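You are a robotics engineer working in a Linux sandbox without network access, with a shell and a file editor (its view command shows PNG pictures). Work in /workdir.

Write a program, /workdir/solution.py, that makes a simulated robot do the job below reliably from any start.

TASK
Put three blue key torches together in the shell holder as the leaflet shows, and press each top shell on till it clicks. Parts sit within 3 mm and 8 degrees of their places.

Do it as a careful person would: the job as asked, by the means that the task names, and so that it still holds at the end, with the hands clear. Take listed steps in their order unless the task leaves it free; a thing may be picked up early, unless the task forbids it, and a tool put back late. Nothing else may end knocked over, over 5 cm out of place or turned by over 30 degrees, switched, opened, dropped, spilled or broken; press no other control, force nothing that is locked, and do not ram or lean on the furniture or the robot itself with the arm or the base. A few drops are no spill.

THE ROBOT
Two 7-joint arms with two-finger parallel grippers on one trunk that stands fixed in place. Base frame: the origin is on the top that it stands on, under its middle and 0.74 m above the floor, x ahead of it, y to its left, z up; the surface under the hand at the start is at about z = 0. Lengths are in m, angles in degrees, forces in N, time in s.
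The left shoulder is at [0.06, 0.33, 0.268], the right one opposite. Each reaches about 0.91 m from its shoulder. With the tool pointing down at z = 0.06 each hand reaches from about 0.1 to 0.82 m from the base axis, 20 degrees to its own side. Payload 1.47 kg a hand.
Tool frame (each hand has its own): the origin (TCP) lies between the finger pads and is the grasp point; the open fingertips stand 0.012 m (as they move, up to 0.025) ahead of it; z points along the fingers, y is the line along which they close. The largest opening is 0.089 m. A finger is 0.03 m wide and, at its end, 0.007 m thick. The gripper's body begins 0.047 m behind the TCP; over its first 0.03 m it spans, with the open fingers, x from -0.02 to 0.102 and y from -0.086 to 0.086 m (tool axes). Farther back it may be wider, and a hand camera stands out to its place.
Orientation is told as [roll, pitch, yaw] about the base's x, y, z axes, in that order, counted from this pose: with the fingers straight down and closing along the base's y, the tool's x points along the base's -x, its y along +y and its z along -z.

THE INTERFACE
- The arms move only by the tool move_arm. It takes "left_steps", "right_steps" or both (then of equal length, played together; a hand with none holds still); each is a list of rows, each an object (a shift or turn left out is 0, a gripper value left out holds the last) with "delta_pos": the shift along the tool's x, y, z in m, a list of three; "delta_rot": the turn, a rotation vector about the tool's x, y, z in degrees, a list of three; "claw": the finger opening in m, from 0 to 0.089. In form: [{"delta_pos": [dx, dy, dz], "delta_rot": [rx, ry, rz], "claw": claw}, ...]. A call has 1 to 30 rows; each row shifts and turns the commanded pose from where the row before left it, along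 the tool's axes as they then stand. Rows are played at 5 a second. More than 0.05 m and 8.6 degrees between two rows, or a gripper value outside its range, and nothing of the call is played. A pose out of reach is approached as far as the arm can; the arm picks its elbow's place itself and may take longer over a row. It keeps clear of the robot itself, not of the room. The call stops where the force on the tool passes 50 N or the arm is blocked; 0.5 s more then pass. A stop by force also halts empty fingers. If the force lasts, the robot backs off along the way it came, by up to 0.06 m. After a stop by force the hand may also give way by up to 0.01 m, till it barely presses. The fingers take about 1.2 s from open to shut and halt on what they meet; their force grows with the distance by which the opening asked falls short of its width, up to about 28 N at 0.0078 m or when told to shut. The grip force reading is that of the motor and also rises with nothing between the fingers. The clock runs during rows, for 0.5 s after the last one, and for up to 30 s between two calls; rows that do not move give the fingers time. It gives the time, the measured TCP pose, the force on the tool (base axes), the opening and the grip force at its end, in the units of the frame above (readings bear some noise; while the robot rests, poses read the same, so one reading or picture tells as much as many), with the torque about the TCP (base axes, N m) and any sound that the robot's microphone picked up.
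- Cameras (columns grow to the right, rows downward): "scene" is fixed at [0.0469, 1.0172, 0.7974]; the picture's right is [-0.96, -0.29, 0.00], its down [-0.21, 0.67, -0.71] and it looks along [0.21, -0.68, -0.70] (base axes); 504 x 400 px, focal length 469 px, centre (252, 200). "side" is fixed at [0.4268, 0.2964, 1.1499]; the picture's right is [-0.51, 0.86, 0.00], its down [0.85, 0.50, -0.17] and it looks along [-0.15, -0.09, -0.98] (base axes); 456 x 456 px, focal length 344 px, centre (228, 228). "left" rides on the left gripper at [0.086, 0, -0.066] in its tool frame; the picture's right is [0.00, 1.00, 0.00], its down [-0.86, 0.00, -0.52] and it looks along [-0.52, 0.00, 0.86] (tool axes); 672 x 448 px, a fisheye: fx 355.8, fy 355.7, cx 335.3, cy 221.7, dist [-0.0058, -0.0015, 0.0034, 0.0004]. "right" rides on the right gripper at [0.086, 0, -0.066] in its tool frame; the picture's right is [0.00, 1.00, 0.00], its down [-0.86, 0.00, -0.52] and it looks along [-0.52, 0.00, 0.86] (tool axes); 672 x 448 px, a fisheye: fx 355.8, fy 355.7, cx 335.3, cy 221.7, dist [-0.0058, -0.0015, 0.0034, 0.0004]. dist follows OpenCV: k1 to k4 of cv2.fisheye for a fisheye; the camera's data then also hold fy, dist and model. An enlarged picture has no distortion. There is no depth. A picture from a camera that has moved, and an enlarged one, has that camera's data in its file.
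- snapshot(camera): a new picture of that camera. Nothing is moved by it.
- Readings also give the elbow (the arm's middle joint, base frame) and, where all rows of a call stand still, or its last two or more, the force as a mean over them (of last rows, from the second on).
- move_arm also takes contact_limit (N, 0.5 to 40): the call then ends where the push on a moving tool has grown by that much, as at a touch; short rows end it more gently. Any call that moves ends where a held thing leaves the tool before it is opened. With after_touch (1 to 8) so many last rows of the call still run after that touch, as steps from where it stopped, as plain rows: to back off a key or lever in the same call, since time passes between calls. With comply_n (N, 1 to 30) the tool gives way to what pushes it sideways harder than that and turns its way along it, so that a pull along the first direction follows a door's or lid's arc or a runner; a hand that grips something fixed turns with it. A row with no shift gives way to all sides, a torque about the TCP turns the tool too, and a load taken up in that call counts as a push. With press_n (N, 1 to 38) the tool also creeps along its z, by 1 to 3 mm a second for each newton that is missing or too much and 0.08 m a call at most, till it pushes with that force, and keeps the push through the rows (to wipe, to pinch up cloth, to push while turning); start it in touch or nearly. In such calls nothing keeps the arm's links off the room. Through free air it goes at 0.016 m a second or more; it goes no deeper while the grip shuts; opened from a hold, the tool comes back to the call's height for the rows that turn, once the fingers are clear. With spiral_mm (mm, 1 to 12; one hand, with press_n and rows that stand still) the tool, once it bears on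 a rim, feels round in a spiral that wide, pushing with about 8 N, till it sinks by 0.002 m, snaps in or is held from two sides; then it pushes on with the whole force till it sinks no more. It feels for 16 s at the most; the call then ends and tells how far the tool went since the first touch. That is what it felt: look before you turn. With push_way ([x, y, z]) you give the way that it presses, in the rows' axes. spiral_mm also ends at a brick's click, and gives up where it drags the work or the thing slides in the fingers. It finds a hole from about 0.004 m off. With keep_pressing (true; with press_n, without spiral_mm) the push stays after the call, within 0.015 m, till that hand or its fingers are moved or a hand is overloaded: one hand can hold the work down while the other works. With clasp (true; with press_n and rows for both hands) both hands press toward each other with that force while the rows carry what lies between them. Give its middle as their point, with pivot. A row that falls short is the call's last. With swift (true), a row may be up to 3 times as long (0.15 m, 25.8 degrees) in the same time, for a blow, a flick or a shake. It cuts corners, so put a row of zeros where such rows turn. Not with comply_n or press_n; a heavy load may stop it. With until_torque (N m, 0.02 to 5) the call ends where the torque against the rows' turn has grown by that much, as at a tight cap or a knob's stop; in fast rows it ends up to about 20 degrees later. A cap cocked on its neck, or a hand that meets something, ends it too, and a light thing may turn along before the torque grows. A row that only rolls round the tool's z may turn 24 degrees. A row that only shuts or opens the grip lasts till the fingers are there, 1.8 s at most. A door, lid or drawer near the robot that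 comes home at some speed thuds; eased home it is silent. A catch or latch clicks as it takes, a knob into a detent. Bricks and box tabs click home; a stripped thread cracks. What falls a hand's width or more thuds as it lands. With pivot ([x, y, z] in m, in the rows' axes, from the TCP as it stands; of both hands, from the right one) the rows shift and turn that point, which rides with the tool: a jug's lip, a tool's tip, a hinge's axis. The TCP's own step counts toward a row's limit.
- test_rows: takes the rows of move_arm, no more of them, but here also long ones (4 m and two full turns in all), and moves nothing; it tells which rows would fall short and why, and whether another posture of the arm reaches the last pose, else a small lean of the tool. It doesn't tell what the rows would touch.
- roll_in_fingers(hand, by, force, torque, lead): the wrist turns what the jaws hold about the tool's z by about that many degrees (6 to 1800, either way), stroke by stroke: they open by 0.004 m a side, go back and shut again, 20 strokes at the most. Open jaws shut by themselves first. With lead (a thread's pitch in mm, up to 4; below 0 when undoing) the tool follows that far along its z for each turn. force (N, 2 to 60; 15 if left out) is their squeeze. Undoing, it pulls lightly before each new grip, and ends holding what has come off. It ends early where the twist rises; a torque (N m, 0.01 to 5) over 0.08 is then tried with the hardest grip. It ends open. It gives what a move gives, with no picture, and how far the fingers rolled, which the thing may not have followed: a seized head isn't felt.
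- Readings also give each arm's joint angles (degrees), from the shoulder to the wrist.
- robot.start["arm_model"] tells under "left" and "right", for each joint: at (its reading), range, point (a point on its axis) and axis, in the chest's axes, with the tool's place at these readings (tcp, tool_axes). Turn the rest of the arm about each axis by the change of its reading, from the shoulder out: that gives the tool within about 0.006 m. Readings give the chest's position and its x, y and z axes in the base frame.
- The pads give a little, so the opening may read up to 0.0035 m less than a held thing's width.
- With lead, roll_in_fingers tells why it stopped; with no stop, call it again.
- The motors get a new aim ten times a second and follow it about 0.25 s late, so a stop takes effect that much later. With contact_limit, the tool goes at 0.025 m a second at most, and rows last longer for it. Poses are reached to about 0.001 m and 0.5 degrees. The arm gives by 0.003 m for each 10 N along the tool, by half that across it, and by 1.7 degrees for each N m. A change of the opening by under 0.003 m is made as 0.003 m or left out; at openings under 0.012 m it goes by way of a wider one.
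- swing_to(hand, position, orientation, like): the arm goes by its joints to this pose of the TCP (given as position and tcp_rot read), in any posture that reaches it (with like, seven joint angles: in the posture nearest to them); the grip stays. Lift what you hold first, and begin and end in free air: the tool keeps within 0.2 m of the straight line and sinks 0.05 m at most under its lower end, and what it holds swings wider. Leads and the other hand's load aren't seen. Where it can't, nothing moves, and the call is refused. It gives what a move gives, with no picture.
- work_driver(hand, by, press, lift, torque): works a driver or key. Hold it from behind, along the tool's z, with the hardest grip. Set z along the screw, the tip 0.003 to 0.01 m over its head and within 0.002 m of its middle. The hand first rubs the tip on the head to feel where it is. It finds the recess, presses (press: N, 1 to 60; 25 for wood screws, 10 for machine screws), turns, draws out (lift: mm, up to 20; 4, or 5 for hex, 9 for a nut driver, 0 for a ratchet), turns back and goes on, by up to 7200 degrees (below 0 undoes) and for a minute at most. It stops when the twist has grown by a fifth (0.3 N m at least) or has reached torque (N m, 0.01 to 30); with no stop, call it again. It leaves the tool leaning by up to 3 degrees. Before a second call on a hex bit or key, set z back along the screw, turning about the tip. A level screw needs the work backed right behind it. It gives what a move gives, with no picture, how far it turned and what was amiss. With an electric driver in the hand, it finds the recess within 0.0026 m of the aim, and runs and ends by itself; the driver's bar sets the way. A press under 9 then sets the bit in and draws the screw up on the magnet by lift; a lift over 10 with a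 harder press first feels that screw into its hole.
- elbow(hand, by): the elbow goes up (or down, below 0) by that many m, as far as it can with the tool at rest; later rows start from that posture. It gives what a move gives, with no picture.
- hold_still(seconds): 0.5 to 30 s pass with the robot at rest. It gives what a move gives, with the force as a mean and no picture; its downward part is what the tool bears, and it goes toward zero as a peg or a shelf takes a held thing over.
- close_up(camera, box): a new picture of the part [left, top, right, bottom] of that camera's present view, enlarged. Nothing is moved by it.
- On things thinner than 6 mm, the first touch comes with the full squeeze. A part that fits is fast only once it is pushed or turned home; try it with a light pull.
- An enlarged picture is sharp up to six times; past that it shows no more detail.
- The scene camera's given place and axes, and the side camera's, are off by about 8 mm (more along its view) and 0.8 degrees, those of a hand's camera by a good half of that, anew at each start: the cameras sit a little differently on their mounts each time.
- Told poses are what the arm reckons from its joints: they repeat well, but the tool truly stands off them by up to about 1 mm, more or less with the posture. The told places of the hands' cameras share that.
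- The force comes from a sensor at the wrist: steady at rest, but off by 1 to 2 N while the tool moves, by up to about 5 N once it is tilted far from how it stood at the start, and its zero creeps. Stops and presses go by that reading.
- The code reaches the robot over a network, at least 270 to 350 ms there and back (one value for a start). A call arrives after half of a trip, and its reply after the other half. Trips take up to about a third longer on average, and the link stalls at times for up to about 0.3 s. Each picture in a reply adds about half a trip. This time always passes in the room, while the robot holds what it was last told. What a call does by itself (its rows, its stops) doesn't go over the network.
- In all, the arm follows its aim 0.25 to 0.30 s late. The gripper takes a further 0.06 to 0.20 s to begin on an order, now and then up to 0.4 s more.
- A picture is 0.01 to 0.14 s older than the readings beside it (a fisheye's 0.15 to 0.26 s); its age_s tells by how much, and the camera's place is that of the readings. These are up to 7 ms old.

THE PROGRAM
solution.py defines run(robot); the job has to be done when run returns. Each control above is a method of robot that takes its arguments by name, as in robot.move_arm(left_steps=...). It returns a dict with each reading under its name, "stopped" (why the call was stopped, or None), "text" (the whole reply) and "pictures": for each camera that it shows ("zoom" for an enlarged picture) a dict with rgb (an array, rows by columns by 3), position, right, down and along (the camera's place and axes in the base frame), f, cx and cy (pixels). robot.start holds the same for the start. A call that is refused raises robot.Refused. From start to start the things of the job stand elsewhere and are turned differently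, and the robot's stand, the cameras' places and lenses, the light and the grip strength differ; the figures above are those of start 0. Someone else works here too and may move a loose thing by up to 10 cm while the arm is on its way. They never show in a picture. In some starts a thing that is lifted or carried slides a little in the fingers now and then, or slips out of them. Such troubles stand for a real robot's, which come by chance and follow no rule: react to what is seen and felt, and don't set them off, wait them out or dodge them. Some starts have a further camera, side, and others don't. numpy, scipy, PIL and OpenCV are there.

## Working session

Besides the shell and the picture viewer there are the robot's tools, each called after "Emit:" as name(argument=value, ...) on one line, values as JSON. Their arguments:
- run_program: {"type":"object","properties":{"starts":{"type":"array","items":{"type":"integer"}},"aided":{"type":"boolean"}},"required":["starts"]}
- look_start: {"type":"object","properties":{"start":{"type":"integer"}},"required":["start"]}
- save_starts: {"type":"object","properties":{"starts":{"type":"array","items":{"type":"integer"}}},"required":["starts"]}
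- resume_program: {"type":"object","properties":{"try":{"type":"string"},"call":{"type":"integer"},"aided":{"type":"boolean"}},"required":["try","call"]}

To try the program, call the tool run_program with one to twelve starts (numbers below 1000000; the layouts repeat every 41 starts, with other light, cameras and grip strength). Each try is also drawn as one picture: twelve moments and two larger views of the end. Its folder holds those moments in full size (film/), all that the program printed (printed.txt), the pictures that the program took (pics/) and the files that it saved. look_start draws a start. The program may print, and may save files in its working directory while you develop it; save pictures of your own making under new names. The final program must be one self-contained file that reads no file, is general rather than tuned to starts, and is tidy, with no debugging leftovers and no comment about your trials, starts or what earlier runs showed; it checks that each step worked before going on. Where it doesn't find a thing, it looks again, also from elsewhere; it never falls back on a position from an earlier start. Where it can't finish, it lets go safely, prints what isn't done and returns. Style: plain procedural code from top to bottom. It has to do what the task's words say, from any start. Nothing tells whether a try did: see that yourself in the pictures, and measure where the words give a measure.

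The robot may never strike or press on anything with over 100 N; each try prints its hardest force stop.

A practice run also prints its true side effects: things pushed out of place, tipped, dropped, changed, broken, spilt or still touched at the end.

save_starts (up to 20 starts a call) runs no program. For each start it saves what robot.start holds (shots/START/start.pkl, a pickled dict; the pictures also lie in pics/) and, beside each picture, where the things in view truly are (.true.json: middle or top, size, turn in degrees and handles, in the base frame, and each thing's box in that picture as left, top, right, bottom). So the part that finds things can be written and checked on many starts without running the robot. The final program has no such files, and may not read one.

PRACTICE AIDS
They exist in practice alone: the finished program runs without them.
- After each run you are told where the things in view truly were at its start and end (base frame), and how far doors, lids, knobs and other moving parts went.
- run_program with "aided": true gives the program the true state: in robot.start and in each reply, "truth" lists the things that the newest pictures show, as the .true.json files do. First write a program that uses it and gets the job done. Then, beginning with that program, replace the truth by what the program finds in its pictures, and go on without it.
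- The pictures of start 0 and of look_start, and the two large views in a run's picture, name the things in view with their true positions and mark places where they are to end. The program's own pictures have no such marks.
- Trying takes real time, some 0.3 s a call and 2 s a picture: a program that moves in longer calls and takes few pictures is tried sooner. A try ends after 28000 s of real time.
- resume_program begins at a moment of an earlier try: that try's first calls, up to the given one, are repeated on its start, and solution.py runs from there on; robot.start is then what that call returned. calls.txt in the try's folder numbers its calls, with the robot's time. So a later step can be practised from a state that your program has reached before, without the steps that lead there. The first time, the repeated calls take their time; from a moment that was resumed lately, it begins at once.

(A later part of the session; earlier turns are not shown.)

```bash
cd /workdir; cat src/00_head.py src/10_mesh.py src/15_models.py src/20_fit.py
```

```text
"""Assemble three key torches in the shell holder.

Lengths are in mm and angles in degrees, except at the robot's interface.
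A pose is a 4 x 4 matrix. A torch's frame has x along the lamp's axis towards
the mouth, y towards the finger hole, and z = 0 under its bottom shell.
"""
from functools import lru_cache
from itertools import product

import cv2
import numpy as np
from scipy import ndimage
from scipy.optimize import least_squares
from scipy.spatial import KDTree
from scipy.spatial.transform import Rotation

# ------------------------------------------------------------------ poses


def shift(x=0.0, y=0.0, z=0.0):
    pose = np.eye(4)
    pose[:3, 3] = x, y, z
    return pose


def turn(x=0.0, y=0.0, z=0.0):
    """The pose that turns by this rotation vector."""
    pose = np.eye(4)
    pose[:3, :3] = cv2.Rodrigues(np.radians([x, y, z], dtype=float))[0]
    return pose


def pose_from(six):
    return shift(*six[:3]) @ turn(*six[3:6])


def six_of(pose):
    return np.r_[pose[:3, 3], Rotation.from_matrix(pose[:3, :3]).as_rotvec(degrees=True)]


def inverse(pose):
    return np.linalg.inv(pose)


def apply(pose, points):
    return np.asarray(points, float) @ pose[:3, :3].T + pose[:3, 3]


def yaw_of(pose):
    return np.degrees(np.arctan2(pose[1, 0], pose[0, 0]))


def norm(vectors):
    return np.linalg.norm(vectors, axis=-1)


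def gap_between(a, b):
    """Distance and angle between two poses."""
    six = six_of(inverse(a) @ b)
    return norm(six[:3]), norm(six[3:])


# ------------------------------------------------------------------ meshes


def loft(rings, closed=True, caps=False):
    """A surface through rows of points, as vertices, triangles and wires."""
    rings = np.asarray(rings, float)
    index = np.arange(rings.size // 3).reshape(rings.shape[:2])
    a = index if closed else index[:, :-1]
    b = np.roll(index, -1, 1)[:, :a.shape[1]]
    faces = [np.stack([a[:-1], b[:-1], b[1:]], -1), np.stack([a[:-1], b[1:], a[1:]], -1)]
    if caps:
        faces += [np.stack([np.full(len(r) - 2, r[0]), r[1:-1], r[2:]], -1) for r in index[[0, -1]]]
    return rings.reshape(-1, 3), np.vstack([f.reshape(-1, 3) for f in faces]), np.zeros((0, 2), int)


def wire(line, z, closed=True):
    """A level line that shows as an edge and hides nothing."""
    a = np.arange(len(line) - (not closed))
    return np.c_[line, np.full(len(line), z)], np.zeros((0, 3), int), np.c_[a, (a + 1) % len(line)]


def moved(pose, piece):
    return (apply(pose, piece[0]),) + piece[1:]


def rectangle(x0, x1, y0, y1):
    return np.array([(x0, y0), (x1, y0), (x1, y1), (x0, y1)], float)


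def circle(radius, count=24):
    angles = np.arange(count) * 2 * np.pi / count
    return radius * np.c_[np.cos(angles), np.sin(angles)]


def rounded(x0, x1, y0, y1, radius):
    """The outline at this distance round a rectangle."""
    angles = np.radians(np.arange(16) // 4 * 90 + np.arange(16) % 4 * 30)
    return np.repeat(rectangle(x1, x0, y1, y0), 4, 0) + radius * np.c_[np.cos(angles), np.sin(angles)]


def grid(*ranges):
    """Points all over a box, at most 8 mm apart."""
    axes = [np.linspace(a, b, int(np.ceil((b - a) / 8)) + 1) for a, b in ranges]
    return np.stack(np.meshgrid(*axes), -1).reshape(-1, 3)


def prism(line, z0, z1):
    return loft([wire(line, z)[0] for z in (z0, z1)], caps=True)


def box(x0, x1, y0, y1, z0, z1):
    return prism(rectangle(x0, x1, y0, y1), z0, z1)


def lathe(profile, count=24, caps=True):
    """A body round the z axis, from (z, radius) pairs."""
    return loft([wire(circle(r, count), z)[0] for z, r in profile], caps=caps)


def mesh(pieces):
    """Join pieces, list each edge with the two vertices that face it, and strew a cloud of points over the edges."""
    starts = np.cumsum([0] + [len(p[0]) for p in pieces])
    points = np.vstack([p[0] for p in pieces])
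    faces = np.vstack([p[1] + s for p, s in zip(pieces, starts)])
    facing = {tuple(w + s): [] for p, s in zip(pieces, starts) for w in p[2]}
    for face in faces:
        for k in range(3):
            facing.setdefault(tuple(sorted(np.delete(face, k))), []).append(face[k])
    edges = np.array(list(facing))
    wings = np.array([w if len(w) == 2 else e for e, w in facing.items()])
    along = points[edges[:, 1]] - points[edges[:, 0]]
    n0, n1 = (np.cross(along, points[w] - points[edges[:, 0]]) for w in wings.T)
    sharp = -(n0 * n1).sum(1) <= np.cos(np.radians(50)) * norm(n0) * norm(n1)
    cloud = np.vstack([np.linspace(a, b, int(norm(b - a)) + 2) for a, b in points[edges]])
    cloud = cloud[np.unique(np.rint(cloud / [2, 2, 1]), axis=0, return_index=True)[1]]
    return dict(points=points, faces=faces, edges=edges, wings=wings, sharp=sharp, cloud=cloud)


def middle_of(model):
    return (model['points'].min(0) + model['points'].max(0)) / 2


def size_of(model):
    return norm(model['points'] - middle_of(model)).max()


# ------------------------------------------------------------------ the parts, as measured in close pictures

RIM = 16.0
PLATE = 8.0
NEST_PITCH = 80.0
ON_TRAY = 12.7

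# Sections of a shell: x, its two sides at the rim and its depth, before its side and back are cut flat.
SECTIONS = np.array([
    (-43.8, -1.0, 4.3, 2.6), (-43.4, -3.6, 6.8, 3.8), (-42.7, -6.2, 9.65, 5.65), (-41.5, -9.0, 12.4, 7.7),
    (-39.5, -12.1, 15.45, 9.9), (-37, -14.65, 18.05, 11.9), (-34, -16.95, 20.3, 13.6), (-31, -18.7, 21.95, 14.75),
    (-28, -20.0, 23.2, 15.65), (-24, -21.2, 24.4, 16.45), (-19, -21.9, 25.2, 17.15), (-13, -22.2, 25.5, 17.45),
    (-7, -21.9, 25.25, 17.3), (-2, -21.15, 24.5, 16.7), (2, -20.1, 23.4, 15.8), (5, -18.8, 22.15, 15.0),
    (8, -17.15, 20.45, 13.9), (11, -15.0, 18.2, 13.2), (13, -14.05, 16.2, 13.5), (15, -14.1, 14.3, 13.65),
    (18, -14.6, 14.6, 14.4), (22, -15.5, 15.5, 15.3), (26, -16.3, 16.3, 16.1), (43.5, -16.35, 16.35, 16.15),
    (44.2, -15.75, 15.75, 15.8)])
FLAT_SIDE = -18.9
OUTLINE = np.vstack([SECTIONS[::-1, [0, 2]], SECTIONS[:, [0, 1]]])
OUTLINE[:, 1] = 0.55 * np.logaddexp(OUTLINE[:, 1] / 0.55, FLAT_SIDE / 0.55)
HOLE = circle(1) * [13.83, 4.18] + [-15.0, 14.0] - np.outer(2 * circle(1)[:, 0] ** 2 - 1, [0, 0.56])
NOTCH = shift(7.4, 15.26, 12.0) @ turn(z=-38.5)
ALONG_X = turn(y=90)


def inset(line, by):
    along = np.gradient(line, axis=0)
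    return line + by * along[:, ::-1] * [-1, 1] / norm(along)[:, None]


def dome(sense):
    """A shell's outside; sense is 1 for the top shell and -1 for the bottom one."""
    x, low, high, depth = SECTIONS.T[:, :, None]
    power = np.interp(x, [8, 18], [0.9, 0.99])
    across, up = circle(1, 32)[:17].T
    y = (high + low + (high - low) * np.sign(across) * np.abs(across) ** power) / 2
    y = 0.55 * np.logaddexp(y / 0.55, FLAT_SIDE / 0.55)
    z = -0.55 * np.logaddexp(-depth * np.abs(up) ** power / 0.55, -16.15 / 0.55)
    return loft(np.stack([x + 0 * y, y, RIM + sense * z], -1), closed=False)


def lip(x, sense):
    return moved(shift(z=RIM) @ ALONG_X, wire(circle(12.42)[:13, ::-1] * [-sense, 1], x, False))


def bottom_shell():
    inner, collar = inset(OUTLINE, 1.57), inset(HOLE, -1.57)
    inner[[1, -2], 0] = 42.6
    pieces = [dome(-1), lip(44.2, -1), lip(42.65, -1)]
    pieces += [wire(part, RIM, False) for part in (inner[1:6], inner[9:24], inner[26:-1])]
    pieces += [wire(HOLE, RIM), wire(collar, RIM)]
    pieces += [box(x - 1.55, x + 1.55, y, y + 2, 7, 13.05) for x in (-21.03, -3.11) for y in (-13.64, 2.93)]
    pieces += [box(-28.8, -26.84, -9.0, 0.95, 7, 13.05), box(11.77, 13.6, -4, 4, 7, 13.05),
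               box(17.26, 19.33, -4.95, 4.95, 7, 14.1), box(-36.4, -34.6, -3, 6.3, 11.7, 15.6)]
    pieces += [box(19.7, 24.3, y, y + 2.94, 11, 14.1) for y in (-12.8, 9.86)]
    pieces += [moved(NOTCH, box(x, x + 3.45, -3.5, -1.65, 0, 3.5)) for x in (-6.45, 3.0)]
    post = lathe([(12, 2.73), (RIM, 2.73), (RIM, 1.07), (18.4, 1.07), (19.2, 0.5)], 10)
    return mesh(pieces + [moved(shift(x, y), post) for x, y in ((15.92, 9.35), (15.92, -9.35), (-34.43, -7.98))])


def top_shell():
    return mesh([dome(1), lip(44.2, 1)])


def cell_module():
    return mesh([box(-18.4, 10.1, -8.8, 3.46, 0, 17.85), box(-18.9, 19.1, 3.46, 5.09, 0, 17.85),
                 box(11.6, 17.6, 5.09, 7.9, 6, 11.85), wire(rectangle(-15, 6.65, -5, 1.45), 17.85),
                 moved(shift(14.6, 0, 9) @ turn(x=-90), lathe([(7.9, 1.8), (9.15, 1.8)], 10))])


def reflector():
    profile = [(-11, 8.75), (-10.19, 9.56), (-8.41, 9.56), (-8.41, 5.66), (-5.88, 5.66), (-3, 8.21), (0.5, 10.35),
               (4, 11.98), (7.28, 12.86), (7.28, 13.88), (10.75, 13.88), (10.75, 12.53), (-4.9, 3.0)]
    return mesh([moved(ALONG_X, lathe(profile))])


def button():
    rings = [wire(rounded(-2.77, 2.77, -2.02, 2.02, radius), y)[0]
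             for y, radius in ((-0.09, 1.76), (4.24, 1.76), (5.12, 1.52), (5.76, 0.88), (6.0, 0.15))]
    return mesh([box(-2.45, 2.45, -5.9, -2.19, 0, 7.55), box(-6.56, 6.56, -2.19, -0.09, 0, 7.55),
                 moved(shift(z=3.78) @ turn(x=-90), loft(rings, caps=True))])


def swivel_ring():
    loop = [(-1.02, 13.1), (-1.02, 14.6), (-0.7, 14.9), (0.7, 14.9), (1.02, 14.6), (1.02, 13.1), (-1.02, 13.1)]
    barrel = [(3.82, 2.62), (6.86, 4.24), (13.96, 4.24), (14.85, 3.35), (14.85, 1.94), (18.81, 1.94),
              (18.81, 3.35), (19.7, 4.24), (22.07, 4.24), (22.96, 3.35)]
    return mesh([moved(shift(-8.2), lathe(loop, 32, False)), moved(ALONG_X, lathe(barrel, 16))])


def holder(nests):
    """The printed outlines on the plate, whose top is z = 0."""
    lines = inset(OUTLINE, 0.08), inset(HOLE, 0.15)
    return mesh([wire(line + [0, k * NEST_PITCH], 0) for k in nests for line in lines])


def finger():
    """A pad and its backing; the origin is at the middle of the tip, and y points away from the other finger."""
    return mesh([moved(turn(x=90), prism(rounded(-11.87, 11.87, -35.23, -3.57, 2.85), -2.09, 0.04)),
                 moved(turn(x=90), prism(rounded(-12.76, 12.76, -36.24, -2.69, 2.96), -7.08, -2.09))])


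def leaflet():
    """The corners of the leaning card and of its foot; its front edge lies along y."""
    return np.array([(x, y, z) for y in (-212, 212) for x, z in ((0, 0), (150, 265), (190, 0))], float)


def holder_body():
    """Points on the plate, and on the pins and blocks that stand round the nests."""
    places = [(-39.5, 19), (-39.5, -15.8), (35.5, 19.3), (35.5, -19.3), (47.5, 13.3), (47.5, -13.3)]
    nest = np.vstack([prism(circle(3, 8) + place, 8, 16)[0] for place in places] + [BLOCK])
    return np.vstack([grid((-99, 62), (-129, 129), (0, 0))] + [nest + [0, k * NEST_PITCH, 0] for k in (-1, 0, 1)])


# For each kind of part, in the leaflet's order: its mesh, its colours, its place in the torch, the directions
# that can point down as it rests (the usual one first), and the turns that leave its shape as it is.
KINDS = {
    'bottom shell': dict(model=bottom_shell(), colours=['blue'], seat=shift(),
                         downs=[(0, 0, -1), (0, 0, 1)], twins=[shift()]),
    'cell module': dict(model=cell_module(), colours=['pale'], seat=shift(-7.7, -2.5, 7.07),
                        downs=[(0, 0, -1), (0, -1, 0), (-0.12, 1, 0), (0, 0, 1)], twins=[shift()]),
    'reflector': dict(model=reflector(), colours=['pale'], seat=shift(31, 0, RIM),
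                      downs=[(-0.25, 0, -1), (1, 0, 0), (-1, 0, 0)], twins=[turn(x=a) for a in range(0, 360, 30)]),
    'button': dict(model=button(), colours=['pink'], seat=NOTCH @ shift(0, 1.44, 0.1),
                   downs=[(0, 0, -1), (0, -1, 0), (0, 1, 0), (1, 0.45, 0)], twins=[shift(), shift(z=7.55) @ turn(y=180)]),
    'swivel ring': dict(model=swivel_ring(), colours=['tray', 'pale'], seat=shift(-60.2, 1.65, RIM),
                        downs=[(-0.107, 0, -1)], twins=[shift(), turn(x=180)]),
    'top shell': dict(model=top_shell(), colours=['blue'], seat=shift(),
                      downs=[(0, 0, -1), (0, 0, 1)], twins=[shift()]),
}
HOLDER = holder((-1, 0, 1))
NEST = holder((0,))
BLOCK = grid((-86, -74), (-5, 8), (0, 15))
HOLDER_BODY = holder_body()
TRAY = np.vstack([grid((-31, 77), (-29, 29), (0, 4)), grid((40, 72), (-15, 15), (15, 15))])


# ------------------------------------------------------------------ fitting meshes to pictures


def pixels(view, points):
    """Where points of the camera's frame show in the picture."""
    x, y, z = np.moveaxis(points, -1, 0)
    if 'dist' not in view:
        z = np.maximum(z, 1.0)
        return np.stack([view['f'] * x / z, view['f'] * y / z], -1) + view['centre']
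    radius = np.hypot(x, y) + 1e-9
    angle = np.arctan2(radius, z)
    scale = view['f'] * angle * np.polyval(np.r_[view['dist'][::-1], 1], np.minimum(angle, 1.3) ** 2) / radius
    return np.stack([x * scale, y * scale], -1) + view['centre']


def cross2(a, b):
    return a[..., 0] * b[..., 1] - a[..., 1] * b[..., 0]


def hidden(points, triangles):
    """Which points lie behind one of the triangles; all in the camera's frame."""
    triangles = triangles[(triangles[..., 2] > 5).all(1)]
    spots = points[:, :2] / points[:, 2:]
    corners = triangles[..., :2] / triangles[..., 2:]
    inside = ((spots[:, None] >= corners.min(1)) & (spots[:, None] <= corners.max(1))).all(2)
    i, k = np.nonzero(inside)
    arms = corners[k] - spots[i, None]
    shares = cross2(np.roll(arms, -1, 1), np.roll(arms, -2, 1))
    shares /= shares.sum(1, keepdims=True) + 1e-15
    behind = (shares > -1e-6).all(1) & ((shares / triangles[k, :, 2]).sum(1) * (points[i, 2] - 0.6) > 1)
    return np.bincount(i[behind], minlength=len(points)) > 0


def in_picture(view, points):
    """Which points of the camera's frame lie within the picture."""
    spots = pixels(view, points)
    return ((spots > 4) & (spots < view['size'] - 5)).all(-1) & (points[..., 2] > 20)


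def share_in_sight(view, points):
    seen = apply(inverse(view['pose']), points)
    seen = seen[in_picture(view, seen)]
    return np.sum(~hidden(seen, view['screens'])) / len(points)


def edge_samples(model, pose, view, count):
    """Points along the model's edges that the camera sees, and the edges' normals in the picture.

    pose is the model's place in the camera's frame.
    """
    points = apply(pose, model['points'])
    spots = pixels(view, points)
    a, b = model['edges'].T
    along = spots[b] - spots[a]
    sides = [cross2(along, spots[w] - spots[a]) for w in model['wings'].T]
    length = np.cumsum(norm(along) * (model['sharp'] | (sides[0] * sides[1] > 0)))
    at = (np.arange(count) + 0.5) * length[-1] / count
    k = np.searchsorted(length, at)
    share = ((length[k] - at) / norm(along[k]))[:, None]
    seen = points[a[k]] * share + points[b[k]] * (1 - share)
    good = in_picture(view, seen)
    good[good] = ~hidden(seen[good], np.vstack([points[model['faces']], view['screens']]))
    normals = along[k, ::-1] * [1, -1] / norm(along[k])[:, None]
    return apply(inverse(pose), seen[good]), normals[good]


def lookup(image, spots):
    """The image's values at fractional pixels; spots has three or more axes."""
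    flat = spots.reshape(spots.shape[0], -1, 2).astype(np.float32)
    values = cv2.remap(image, flat, None, cv2.INTER_LINEAR, borderMode=cv2.BORDER_REPLICATE)
    return values.reshape(spots.shape[:-1] + image.shape[2:])


def edge_strength(view, slope):
    """From 0 to 1, how surely this change of colour per pixel is an edge."""
    return slope ** 2 / (slope ** 2 + view['faint'] ** 2)


def edge_offers(view, spots, normals, reach):
    """The strongest edges along each normal: how many pixels away, and how sure."""
    steps = np.arange(-reach - 2, reach + 3)
    beside = np.arange(-4, 5, 2)[:, None] * (normals[:, None, ::-1] * [1, -1])
    lines = spots[:, None, None] + steps[:, None, None] * normals[:, None, None] + beside[:, None]
    colours = lookup(view['image'], lines).mean(2)
    slope = norm(colours[:, 2:] - colours[:, :-2]) / 2
    left, middle, right = slope[:, :-2], slope[:, 1:-1], slope[:, 2:]
    peaks = np.where((middle > left) & (middle >= right), middle, 0)
    places = steps[2:-2] + np.clip(0.5 * (left - right) / np.minimum(left + right - 2 * middle, -1e-6), -1, 1)
    best = np.argsort(-peaks, 1)[:, :4]
    return np.take_along_axis(places, best, 1), edge_strength(view, np.take_along_axis(peaks, best, 1))


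def fit(model, views, place, values, leeway, spreads=(1.0, 0.4, 0.15), count=900):
    """Change the values till the model's edges lie on the pictures' edges.

    place(values, view) is the model's pose in that camera's frame. leeway is how far each
    value may stray from 0, and spreads how far off the edges may lie in each round.
    Returns the values and the share of the edges that was found.
    """
    values = np.array(values, float)
    found = 0.0
    finest = 0.8 * norm(apply(place(values, views[0]), middle_of(model))) / views[0]['f']
    for spread in np.maximum(spreads, finest):
        sets = []
        for view in views:
            pose = place(values, view)
            points, normals = edge_samples(model, pose, view, count)
            if len(points) < 20:
                continue
            seen = apply(pose, points)
            grain = np.median(seen[:, 2]) / view['f']
            spots = pixels(view, seen)
            places, sure = edge_offers(view, spots, normals, int(2.5 * spread / grain) + 2)
            sets.append((view, points, normals * grain, spots, places * grain, sure))
        if not sets:
            return values, 0.0
        places, sure = (np.vstack([s[k] for s in sets]) for k in (4, 5))

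        def offsets(v):
            return np.concatenate([((pixels(view, apply(place(v, view), points)) - spots) * normals).sum(1)
                                   for view, points, normals, spots, _, _ in sets])

        start = values.copy()
        base = offsets(start)
        slopes = np.stack([(offsets(start + d) - base) / 0.01 for d in 0.01 * np.eye(len(start))], 1)
        for width in np.geomspace(spread, max(0.45 * spread, 0.1), 12):
            misses = places - (slopes @ (values - start))[:, None]
            votes = sure * np.exp(-0.5 * (misses / width) ** 2)
            found = votes.max(1).mean()
            votes /= votes.sum(1, keepdims=True) + 0.25
            trust = 60 * len(sets) / len(votes) / (0.03 + 0.5 * width) ** 2
            normal = trust * (slopes.T * votes.sum(1)) @ slopes + np.diag(1 / np.square(leeway))
            values += np.linalg.solve(normal, trust * slopes.T @ (votes * misses).sum(1) - values / np.square(leeway))
    return values, found


def refine(model, views, pose, leeway, spreads=(1.0, 0.4, 0.15), axes=None, count=900):
    """The pose near this one that fits best, and the share of the edges found.

    leeway is along and about the axes, which are level and follow the model's x unless given.
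    """
    frame = turn(z=yaw_of(pose)) if axes is None else axes.copy()
    frame[:3, 3] = apply(pose, middle_of(model))
    rest = inverse(frame) @ pose
    values, found = fit(model, views, lambda v, view: inverse(view['pose']) @ frame @ pose_from(v) @ rest,
                        np.zeros(6), np.array(leeway, float), spreads, count)
    return frame @ pose_from(values) @ rest, found


def best_fit(model, views, guesses, leeway, axes=None):
    """The best of the fits that begin at these guesses; of two alike, the one nearer to the first guess."""
    def merit(result):
        return result[1] - 0.005 * sum(gap_between(guesses[0], result[0]))

    rough = [refine(model, views, guess, leeway, (1.5, 0.8, 0.4, 0.25), axes, 250) for guess in guesses]
    rough = sorted(rough, key=merit)[-3:]
    return max((refine(model, views, pose, leeway, (0.6, 0.3, 0.15), axes) for pose, _ in rough), key=merit)


def overhead(view, middle, half, grain):
    """The same picture as a camera at its place would take it straight down.

    It shows a square round the middle, with grain mm to a pixel at the middle's height.
    """
    place = view['pose'][:3, 3]
    steps = np.arange(-half, half + grain / 2, grain)
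    ground = middle + np.stack(np.broadcast_arrays(steps, -steps[:, None], 0.0), -1)
    seen = apply(inverse(view['pose']), ground)
    spots = pixels(view, seen)
    coarser = grain * view['f'] / norm(middle - place)
    image = cv2.GaussianBlur(view['image'], (0, 0), max(0.5 * coarser - 0.4, 0.01))
    free = np.ones(image.shape[:2], np.uint8)
    for triangle in view['screens']:
        cv2.fillConvexPoly(free, np.rint(pixels(view, triangle)).astype(np.int32), 0)
    shown = in_picture(view, seen) & (lookup(free, spots) > 0)
    pose = shift(*place) @ turn(x=180)
    return dict(f=(place[2] - middle[2]) / grain, centre=((place - ground[0, 0]) * [1, -1, 0])[:2] / grain,
                image=lookup(image, spots), faint=view['faint'] + 3, pose=pose, ground=ground, shown=shown,
                size=np.array(shown.shape), screens=apply(inverse(pose) @ view['pose'], view['screens']))


def search(model, view, guess, reach, swing, count=3):
    """The poses that match best among those within reach mm and swing degrees of the guess."""
    middle, size = apply(guess, middle_of(model)), size_of(model)
    grain = max(0.25 + size / 60, 0.8 * norm(middle - view['pose'][:3, 3]) / view['f'])
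    span = int(reach / grain) + 1
    top = overhead(view, middle, 1.4 * size + reach + 4 * grain, grain)
    slopes = np.stack([cv2.Sobel(top['image'], cv2.CV_32F, *d) / 8 for d in ((1, 0), (0, 1))], -1)
    whole = norm(norm(slopes)) + 1e-6
    maps = []
    for normal in circle(1, 24)[:12]:
        slope = norm(slopes @ normal)
        match = edge_strength(top, slope) * (slope / whole) ** 6 * top['shown']
        maps.append(np.pad(cv2.GaussianBlur(match, (0, 0), 0.8), span))
    windows = np.lib.stride_tricks.sliding_window_view(np.array(maps), (2 * span + 1,) * 2, (1, 2))
    turns = int(swing / np.degrees(2 * grain / size))
    poses = [shift(*middle) @ turn(z=yaw) @ shift(*-middle) @ guess
             for yaw in np.linspace(-swing, swing, 2 * turns + 3)]
    scores = np.zeros((len(poses),) + windows.shape[3:])
    for pose, score in zip(poses, scores):
        seen = inverse(top['pose']) @ pose
        points, normals = edge_samples(model, seen, top, 240)
        columns, rows = np.rint(pixels(top, apply(seen, points))).astype(int).T
        bins = np.rint(np.arctan2(normals[:, 1], normals[:, 0]) * 12 / np.pi).astype(int) % 12
        score += windows[bins, rows, columns].sum(0) / (len(bins) + 10)
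    peaks = np.flatnonzero(scores == ndimage.maximum_filter(scores, (7, 9, 9), mode='nearest'))
    best = np.unravel_index(peaks[np.argsort(-scores.flat[peaks])[:count]], scores.shape)
    return [shift((column - span) * grain, (span - row) * grain) @ poses[k] for k, row, column in zip(*best)]


def locate(model, view, guess, reach, swing, leeway, count=3):
    """Search, then fit: poses with the share of the edges found, the best first."""
    spreads = np.geomspace(0.4 + size_of(model) / 50, 0.2, 3)
    fits = [refine(model, [view], pose, leeway, spreads) for pose in search(model, view, guess, reach, swing, count)]
    return sorted(fits, key=lambda result: -result[1])
```

```bash
cd /workdir; cat src/30_motion.py src/40_look.py src/45_room.py
```

```text
# ------------------------------------------------------------------ moving an arm

DOWN = np.diag([-1.0, 1.0, -1.0, 1.0])
WRIST = (0, 0, -247)
WIDEST = 88.9
FELL_SHORT = 'fell short'


def hand_pose(x, y, z, yaw, pitch=0.0):
    return shift(x, y, z) @ turn(z=yaw) @ turn(y=pitch) @ DOWN


def note(arm, reply):
    """Keep the readings of a reply, and return why its call was stopped."""
    hand = arm['hand']
    angles = Rotation.from_euler('xyz', reply[hand + '_tcp_rot'], degrees=True).as_rotvec(degrees=True)
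    arm['pose'] = shift(*np.multiply(reply[hand + '_position'], 1000)) @ turn(*angles) @ DOWN
    arm['gap'] = 1000 * reply[hand + '_finger_gap']
    arm['force'] = np.array(reply.get(hand + '_mean force', reply[hand + '_contact_force']))
    arm['joints'] = reply[hand + '_joint angles']
    arm['text'] = reply.get('text', '')
    return reply.get('stopped')


def polar(arm, pose):
    """A tool pose as the wrist's radius and bearing from the shoulder, the height, the twist and two angles of lean.

    The twist runs from 0 to 360, and the wrist can't pass from one end to the other.
    """
    x, y, _ = apply(pose, WRIST) - arm['shoulder']
    bearing = np.degrees(np.arctan2(y, x))
    axis = np.cross([0, 0, -1], pose[:3, 2])
    lean = axis * np.degrees(np.arctan2(norm(axis), -pose[2, 2])) / (norm(axis) + 1e-12)
    yaw = yaw_of(turn(*-lean) @ pose @ DOWN)
    return np.r_[np.hypot(x, y), bearing, pose[2, 3], (yaw - bearing) % 360, apply(turn(z=-yaw), lean)[:2]]


def unpolar(arm, radius, bearing, height, twist, roll=0.0, pitch=0.0):
    attitude = turn(z=twist) @ turn(roll, pitch) @ DOWN
    x, y, _ = apply(attitude, WRIST)
    return shift(*arm['shoulder'][:2]) @ turn(z=bearing) @ shift(radius - x, -y, height) @ attitude


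def path(arm, goals, step=40.0, start=None):
    """Poses round the shoulder through the goals, near enough to each other to be rows."""
    a = polar(arm, arm['pose'] if start is None else start)
    if start is None:
        a[3] += 360 * np.round((180 + arm['side'] * arm['joints'][6] - a[3]) / 360)
    poses = []
    for goal in goals:
        b = polar(arm, goal)
        d = b - a
        length = 10 * norm(np.diff([unpolar(arm, *(a + d * k / 10))[:3, 3] for k in range(11)], axis=0)).max()
        count = int(max(length / step, (abs(d[1] + d[3]) + norm(d[4:])) / 7.6) + 0.999) or 1
        poses += [unpolar(arm, *(a + d * (k + 1) / count)) for k in range(count)]
        a = b
    return poses


def rows_through(start, poses):
    steps = [six_of(inverse(a) @ b) for a, b in zip([start] + poses, poses)]
    return [{'delta_pos': (s[:3] / 1000).tolist(), 'delta_rot': s[3:].tolist()} for s in steps]


def play(arm, rows, **options):
    stopped = note(arm, arm['robot'].move_arm(**{arm['hand'] + '_steps': rows}, **options))
    if stopped:
        arm['aim'] = arm['pose']
    return stopped


def move(arm, goals, step=40.0, claw=None, **options):
    """Go through the goals, and return what stopped the hand, if anything.

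    Of a small miss at the end, the next move makes up half, as the rest is scatter.
    """
    while goals:
        poses = path(arm, goals, step)
        poses, goals = poses[:30], poses[30:]
        rows = rows_through(arm['aim'], poses)
        if claw is not None:
            rows[0]['claw'] = claw / 1000
        stopped = play(arm, rows, **options)
        miss = six_of(inverse(poses[-1]) @ arm['pose'])
        if not stopped and ('out of reach' in arm['text'] and norm(miss) > 2 or norm(miss) > 8):
            stopped = FELL_SHORT
        arm['aim'] = arm['pose'] if stopped or np.abs(miss).max() > 1.5 else poses[-1] @ pose_from(miss / 2)
        if stopped:
            return stopped
    return None


def set_fingers(arm, claw):
    return play(arm, [{'claw': claw / 1000}, {}])


def raised(pose, by):
    return shift(z=by) @ pose


def at_height(pose, height):
    return raised(pose, height - pose[2, 3])


def tip_ahead(gap):
    """How far the fingertips stand ahead of the TCP at this opening."""
    return np.sqrt(55 ** 2 - (gap / 2 - 9) ** 2) - 29.8


# ------------------------------------------------------------------ taking pictures


def camera_pose(picture):
    pose = shift(*np.multiply(picture['position'], 1000))
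    axes = np.stack([picture['right'], picture['down'], picture['along']], 1)
    pose[:3, :3] = Rotation.from_matrix(axes).as_matrix()
    return pose


def lens_of(picture):
    lens = dict(f=picture['f'], centre=np.array([picture['cx'], picture['cy']]) - 0.5,
                size=np.array(np.shape(picture['rgb'])[1::-1]))
    if picture.get('model') == 'fisheye':
        lens['dist'] = np.array(picture['dist'])
    return lens


def finger_pose(gap, yaw):
    return turn(z=yaw) @ shift(0, gap / 2, tip_ahead(gap))


def finger_screens(gap):
    """Triangles, in the tool's frame, that hide what the fingers hide."""
    sections = [(0.6, 16.3, 7.6), (-8, 16.3, 9), (-45, 16.5, 17), (-75, 24, 45)]
    points, faces, _ = loft([wire(rectangle(-x, x, -0.3, y), z)[0] for z, x, y in sections], caps=True)
    return np.vstack([apply(finger_pose(gap, yaw), points)[faces] for yaw in (0, 180)])


def outlook(arm, tool):
    """Where the camera is, and what the fingers hide, with the tool at this pose."""
    return dict(arm=arm, tool=tool, pose=tool @ arm['eye'],
                screens=apply(inverse(arm['eye']), finger_screens(arm['gap'])))


def screened(view, things):
    """The same view, knowing what these things hide."""
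    models = [(inverse(view['pose']) @ thing['pose'], KINDS[thing['kind']]['model']) for thing in things]
    return dict(view, screens=np.vstack([view['screens']] + [apply(p, m['points'])[m['faces']] for p, m in models]))


def view_from(arm, picture):
    image = cv2.GaussianBlur(np.asarray(picture['rgb'], np.float32), (0, 0), 0.6 if 'dist' in picture else 1.0)
    noise = np.median(norm(image[::3, 2::3] - image[::3, :-2:3])) / 2
    return dict(outlook(arm, arm['pose']), **lens_of(picture), image=image, faint=1.0 + 2 * noise)


def wide_view(arm):
    return view_from(arm, arm['robot'].snapshot(camera=arm['hand'])['pictures'][arm['hand']])


def close_view(arm, points, margin=4.0):
    """An enlarged picture that holds these points of the base frame."""
    seen = apply(inverse(arm['pose'] @ arm['eye']), points)
    spots = pixels(arm['lens'], seen)
    room = margin * arm['lens']['f'] / norm(seen).min()
    middle = np.clip((spots.min(0) + spots.max(0)) / 2, 20, arm['lens']['size'] - 20)
    half = max(np.ptp(spots, axis=0).max() / 2 + room, 30)
    box = np.r_[np.maximum(middle - half, 0), np.minimum(middle + half, arm['lens']['size'])]
    reply = arm['robot'].close_up(camera=arm['hand'], box=[int(edge) for edge in box])
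    return view_from(arm, reply['pictures']['zoom'])


def new_arm(robot, hand):
    side = 1 if hand == 'left' else -1
    arm = dict(robot=robot, hand=hand, side=side, parked=False, load=np.zeros((0, 3)), failed=[],
               shoulder=np.array([60.0, 330.0 * side, 268.0]))
    note(arm, robot.start)
    picture = robot.snapshot(camera=hand)['pictures'][hand]
    arm['eye'] = inverse(arm['pose']) @ camera_pose(picture)
    arm['lens'] = lens_of(picture)
    arm['aim'] = arm['pose']
    return arm


# ------------------------------------------------------------------ where a hand can go

HIGH = 330.0
CARRY = 48.0
# The places of the arms' feet and of the camera's post, and their radii at some heights.
POSTS = [((60, 330 * side), (15, 45, 330, 400), (62, 71, 71, 0)) for side in (1, -1)] + [((0, 0), (25, 35), (51, 30))]
# The least and the greatest radius of the wrist, and the least height, on one way round after another.
DETOURS = [(250, 400, 0), (250, 330, 0), (250, 260, 0), (340, 340, 0), (250, 330, 200), (340, 340, 200),
           (250, 330, HIGH), (400, 400, HIGH)]


@lru_cache
def hand_points(gap):
    """Points that outline the fingers, the gripper's body and the camera, in the tool's frame."""
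    tip, half, knuckle = tip_ahead(gap), gap / 2, 53 + 0.4 * gap
    finger = np.vstack([grid((-15.5, 15.5), (half, half + 7), (tip - 38, tip)),
                        grid((-9, 9), (half + 14, half + 14), (tip - 38, tip - 9)),
                        grid((-18, 18), (half + 28, half + 28), (tip - 42, tip - 42)),
                        grid((-18, 18), (knuckle, knuckle), (tip - 85, tip - 55))])
    wrist = [wire(circle(48, 12), z)[0] for z in (-80, -150, -220, -290)]
    return np.vstack([finger, finger * [1, -1, 1], grid((75, 110), (-22, 22), (-58, -58)),
                      grid((112, 112), (-22, 22), (-100, -100)), grid((-56, -56), (-20, 20), (-78, -78))] + wrist)


def room_left(world, points):
    """How far these points keep from the leaflet, the arms' feet, the camera's post and its bracket."""
    x, y, z = np.moveaxis(points, -1, 0)
    gaps = [norm(points[..., :2] - place) - np.interp(z, heights, radii) for place, heights, radii in POSTS]
    gaps.append(np.max([np.abs(x) - 73, np.abs(y) - 26, np.abs(z - 99) - 8], 0))
    if world['leaflet'] is not None:
        x, y, z = np.moveaxis(apply(inverse(world['leaflet']), points), -1, 0)
        gaps.append(np.max([0.5 * z - 0.866 * x, np.abs(y) - 212, z - 265, x - 190], 0))
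    return np.min(gaps, 0).min(-1)


def in_reach(arm, pose, margin=0.0):
    """Whether the arm's links and its last joint allow this pose."""
    wrist = apply(pose, WRIST) - arm['shoulder']
    along = wrist @ pose[:3, 2]
    across = norm(wrist - along * pose[:3, 2])
    radius, bearing, _, twist, *_ = polar(arm, pose)
    aside = np.degrees(np.arcsin(abs(cross2(wrist, pose[:3, 2])) / radius))
    return (135 + margin < np.hypot(along, across - 76) < 634 - margin
            and radius > (184 + margin if wrist[2] < 130 else 120)
            and norm(wrist[:2] + 2 * arm['shoulder'][:2] * [0, 1]) > 200 + margin
            and abs(twist - 180) < 170 - margin - max(aside - 10, 0)
            and norm(wrist[:2] + arm['shoulder'][:2]) > 70
            and (-88 if radius > 280 else -125) < bearing * arm['side'] < 135)


def side_limited(arm, bearing, inward, outward):
    return arm['side'] * np.clip(arm['side'] * bearing, inward, outward)


def route(world, arm, goal, height, gap):
    """Poses by which the hand gets to the goal, all of it above this height, round the leaflet or over it."""
    points = np.vstack([hand_points(gap), arm['load']])
    height += max(pose[2, 3] - apply(pose, points)[:, 2].min() for pose in (arm['pose'], goal))
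    ends = [at_height(pose, max(pose[2, 3], height)) for pose in (arm['pose'], goal)]
    a, b = (polar(arm, pose) for pose in ends)
    least = min(8, *(room_left(world, apply(pose, points)) - 2 for pose in ends))
    ways = [[]]
    for near, far, level in DETOURS:
        ways.append([unpolar(arm, np.clip(p[0], near, far), side_limited(arm, p[1], -75, 135), max(p[2], level), *p[3:])
                     for p in (a, b)])
    ways.append([at_height(pose, HIGH) for pose in ends])
    for way in ways:
        goals = [ends[0]] + way + [ends[1]]
        if all(room_left(world, apply(pose, points)) > least for pose in path(arm, goals[1:], 20, ends[0])):
            break
    return [pose for pose, last in zip(goals + [goal], [arm['pose']] + goals) if sum(gap_between(pose, last)) > 0.01]


def withdraw(world, arm):
    """Draw the hand in, and then bring it upright, high over the table. Returns whether it is up there."""
    radius, bearing, height, twist, *lean = polar(arm, arm['pose'])
    for goal in (unpolar(arm, min(radius, 420), bearing, height, twist, *lean),
                 unpolar(arm, 330, side_limited(arm, bearing, -55, 110), HIGH, twist)):
        move(arm, route(world, arm, goal, CARRY, arm['gap']))
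    return arm['pose'][2, 3] > HIGH - 30


def unwind(world, arm, goal):
    """The elbow drifts aside as the arm moves. Bring it upright, with the hand high and turned as for the goal."""
    _, bearing, _, twist, *_ = polar(arm, goal)
    side, bearing = arm['side'], side_limited(arm, bearing, -55, 110)
    pose = unpolar(arm, 330, bearing, HIGH, twist)
    if not withdraw(world, arm):
        return
    try:
        note(arm, arm['robot'].swing_to(hand=arm['hand'], position=(pose[:3, 3] / 1000).tolist(),
                                        orientation=[0.0, 0.0, float(yaw_of(pose @ DOWN))],
                                        like=np.r_[-side * bearing, -29, 0, 127, 0, 82, side * (twist - 180)].tolist()))
    except arm['robot'].Refused as refusal:
        trace('  SWING REFUSED', refusal)
        return
    arm['aim'] = arm['pose']


def travel(world, arm, goal, claw=None, step=40.0):
    """Take the hand to the goal, after the other one has made way. Returns whether it got there."""
    for other in world['arms']:
        if other is not arm and not other['parked']:
            park(world, other)
    arm['parked'] = False
    gap = max(arm['gap'], claw or 0)
    stopped = move(arm, route(world, arm, goal, CARRY, gap) or [goal], step, claw)
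    aside = abs(arm['joints'][2]) > (55 if in_reach(arm, at_height(goal, goal[2, 3] - 50), 15) else 25)
    if stopped == FELL_SHORT or (aside and not len(arm['load'])):
        trace('  unwind', arm['hand'], stopped, arm['joints'], polar(arm, goal))
        unwind(world, arm, goal)
        stopped = move(arm, route(world, arm, goal, CARRY, gap) or [goal], step, claw)
    if stopped:
        trace('  FELL SHORT', arm['hand'], polar(arm, goal), arm['joints'], gap_between(arm['pose'], goal), stopped)
    return not stopped


def park(world, arm):
    """Take the hand out of the other one's way."""
    goal = unpolar(arm, 330, 80 * arm['side'], HIGH, 180)
    withdraw(world, arm)
    if move(arm, route(world, arm, goal, CARRY, arm['gap'])):
        trace('  PARK FELL SHORT', arm['joints'])
        unwind(world, arm, goal)
        move(arm, route(world, arm, goal, CARRY, arm['gap']))
    arm['parked'] = True


def drawn_back(pose, height):
    """A tool pose this much higher. A tool that leans far rises a little and then goes back along its fingers."""
    if height < 5 or pose[2, 2] < -0.93:
        return raised(pose, height)
    return raised(pose, 5) @ shift(z=(height - 5) / pose[2, 2])


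def clear_above(arm, pose, gap):
    """This pose, drawn back till the hand and its load are over all that lies on the table."""
    return drawn_back(pose, CARRY + 1 - apply(pose, np.vstack([hand_points(gap), arm['load']]))[:, 2].min())


def aimed(arm, target, distance, yaw, pitch):
    """The tool's pose from which the camera looks straight at the target."""
    pose = hand_pose(0, 0, 0, yaw, pitch)
    return shift(*target - apply(pose @ arm['eye'], [0, 0, distance])) @ pose


def lookout(world, arm, target, distance, twist, pitch):
    """A pose, as near to this one as the arm and the room allow, from which the camera sees the target."""
    bearing = polar(arm, shift(*target) @ DOWN)[1]
    for pull in (0, 40, -40, 80, -80, 120, -120, 160, -160, 200, -200, 240, 280, 320, 360):
        for farther in (0, 60, 120):
            aim = target - apply(turn(z=bearing), [pull, 0, 0])
            pose = aimed(arm, aim, distance + farther + 0.6 * abs(pull), bearing + twist, pitch)
            points = apply(pose, hand_points(WIDEST))
            if in_reach(arm, pose, 10) and room_left(world, points) > 15 and points[:, 2].min() > CARRY:
                return pose
    return arm['pose']


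def clearance(points, tool, width, gap):
    """How far the points keep from a hand that comes in along its fingers and shuts them from the gap to the width."""
    x, y, z = apply(inverse(tool), points).T
    y, back = np.abs(y), tip_ahead(width) - z
    blocks = [(np.abs(x) - 15.5, y - gap / 2 - 7, width / 2 - y, -back),
              (np.abs(x) - 9, y - gap / 2 - 14, width / 2 - y, 9 - back),
              (np.abs(x) - 18, y - gap / 2 - 28, 42 - back), (np.abs(x) - 18, y - 0.4 * gap - 53, 55 - back),
              (np.abs(x - 28) - 84, y - 22, z + 58)]
    return min(np.max(sides, 0).min(initial=np.inf) for sides in blocks)
```

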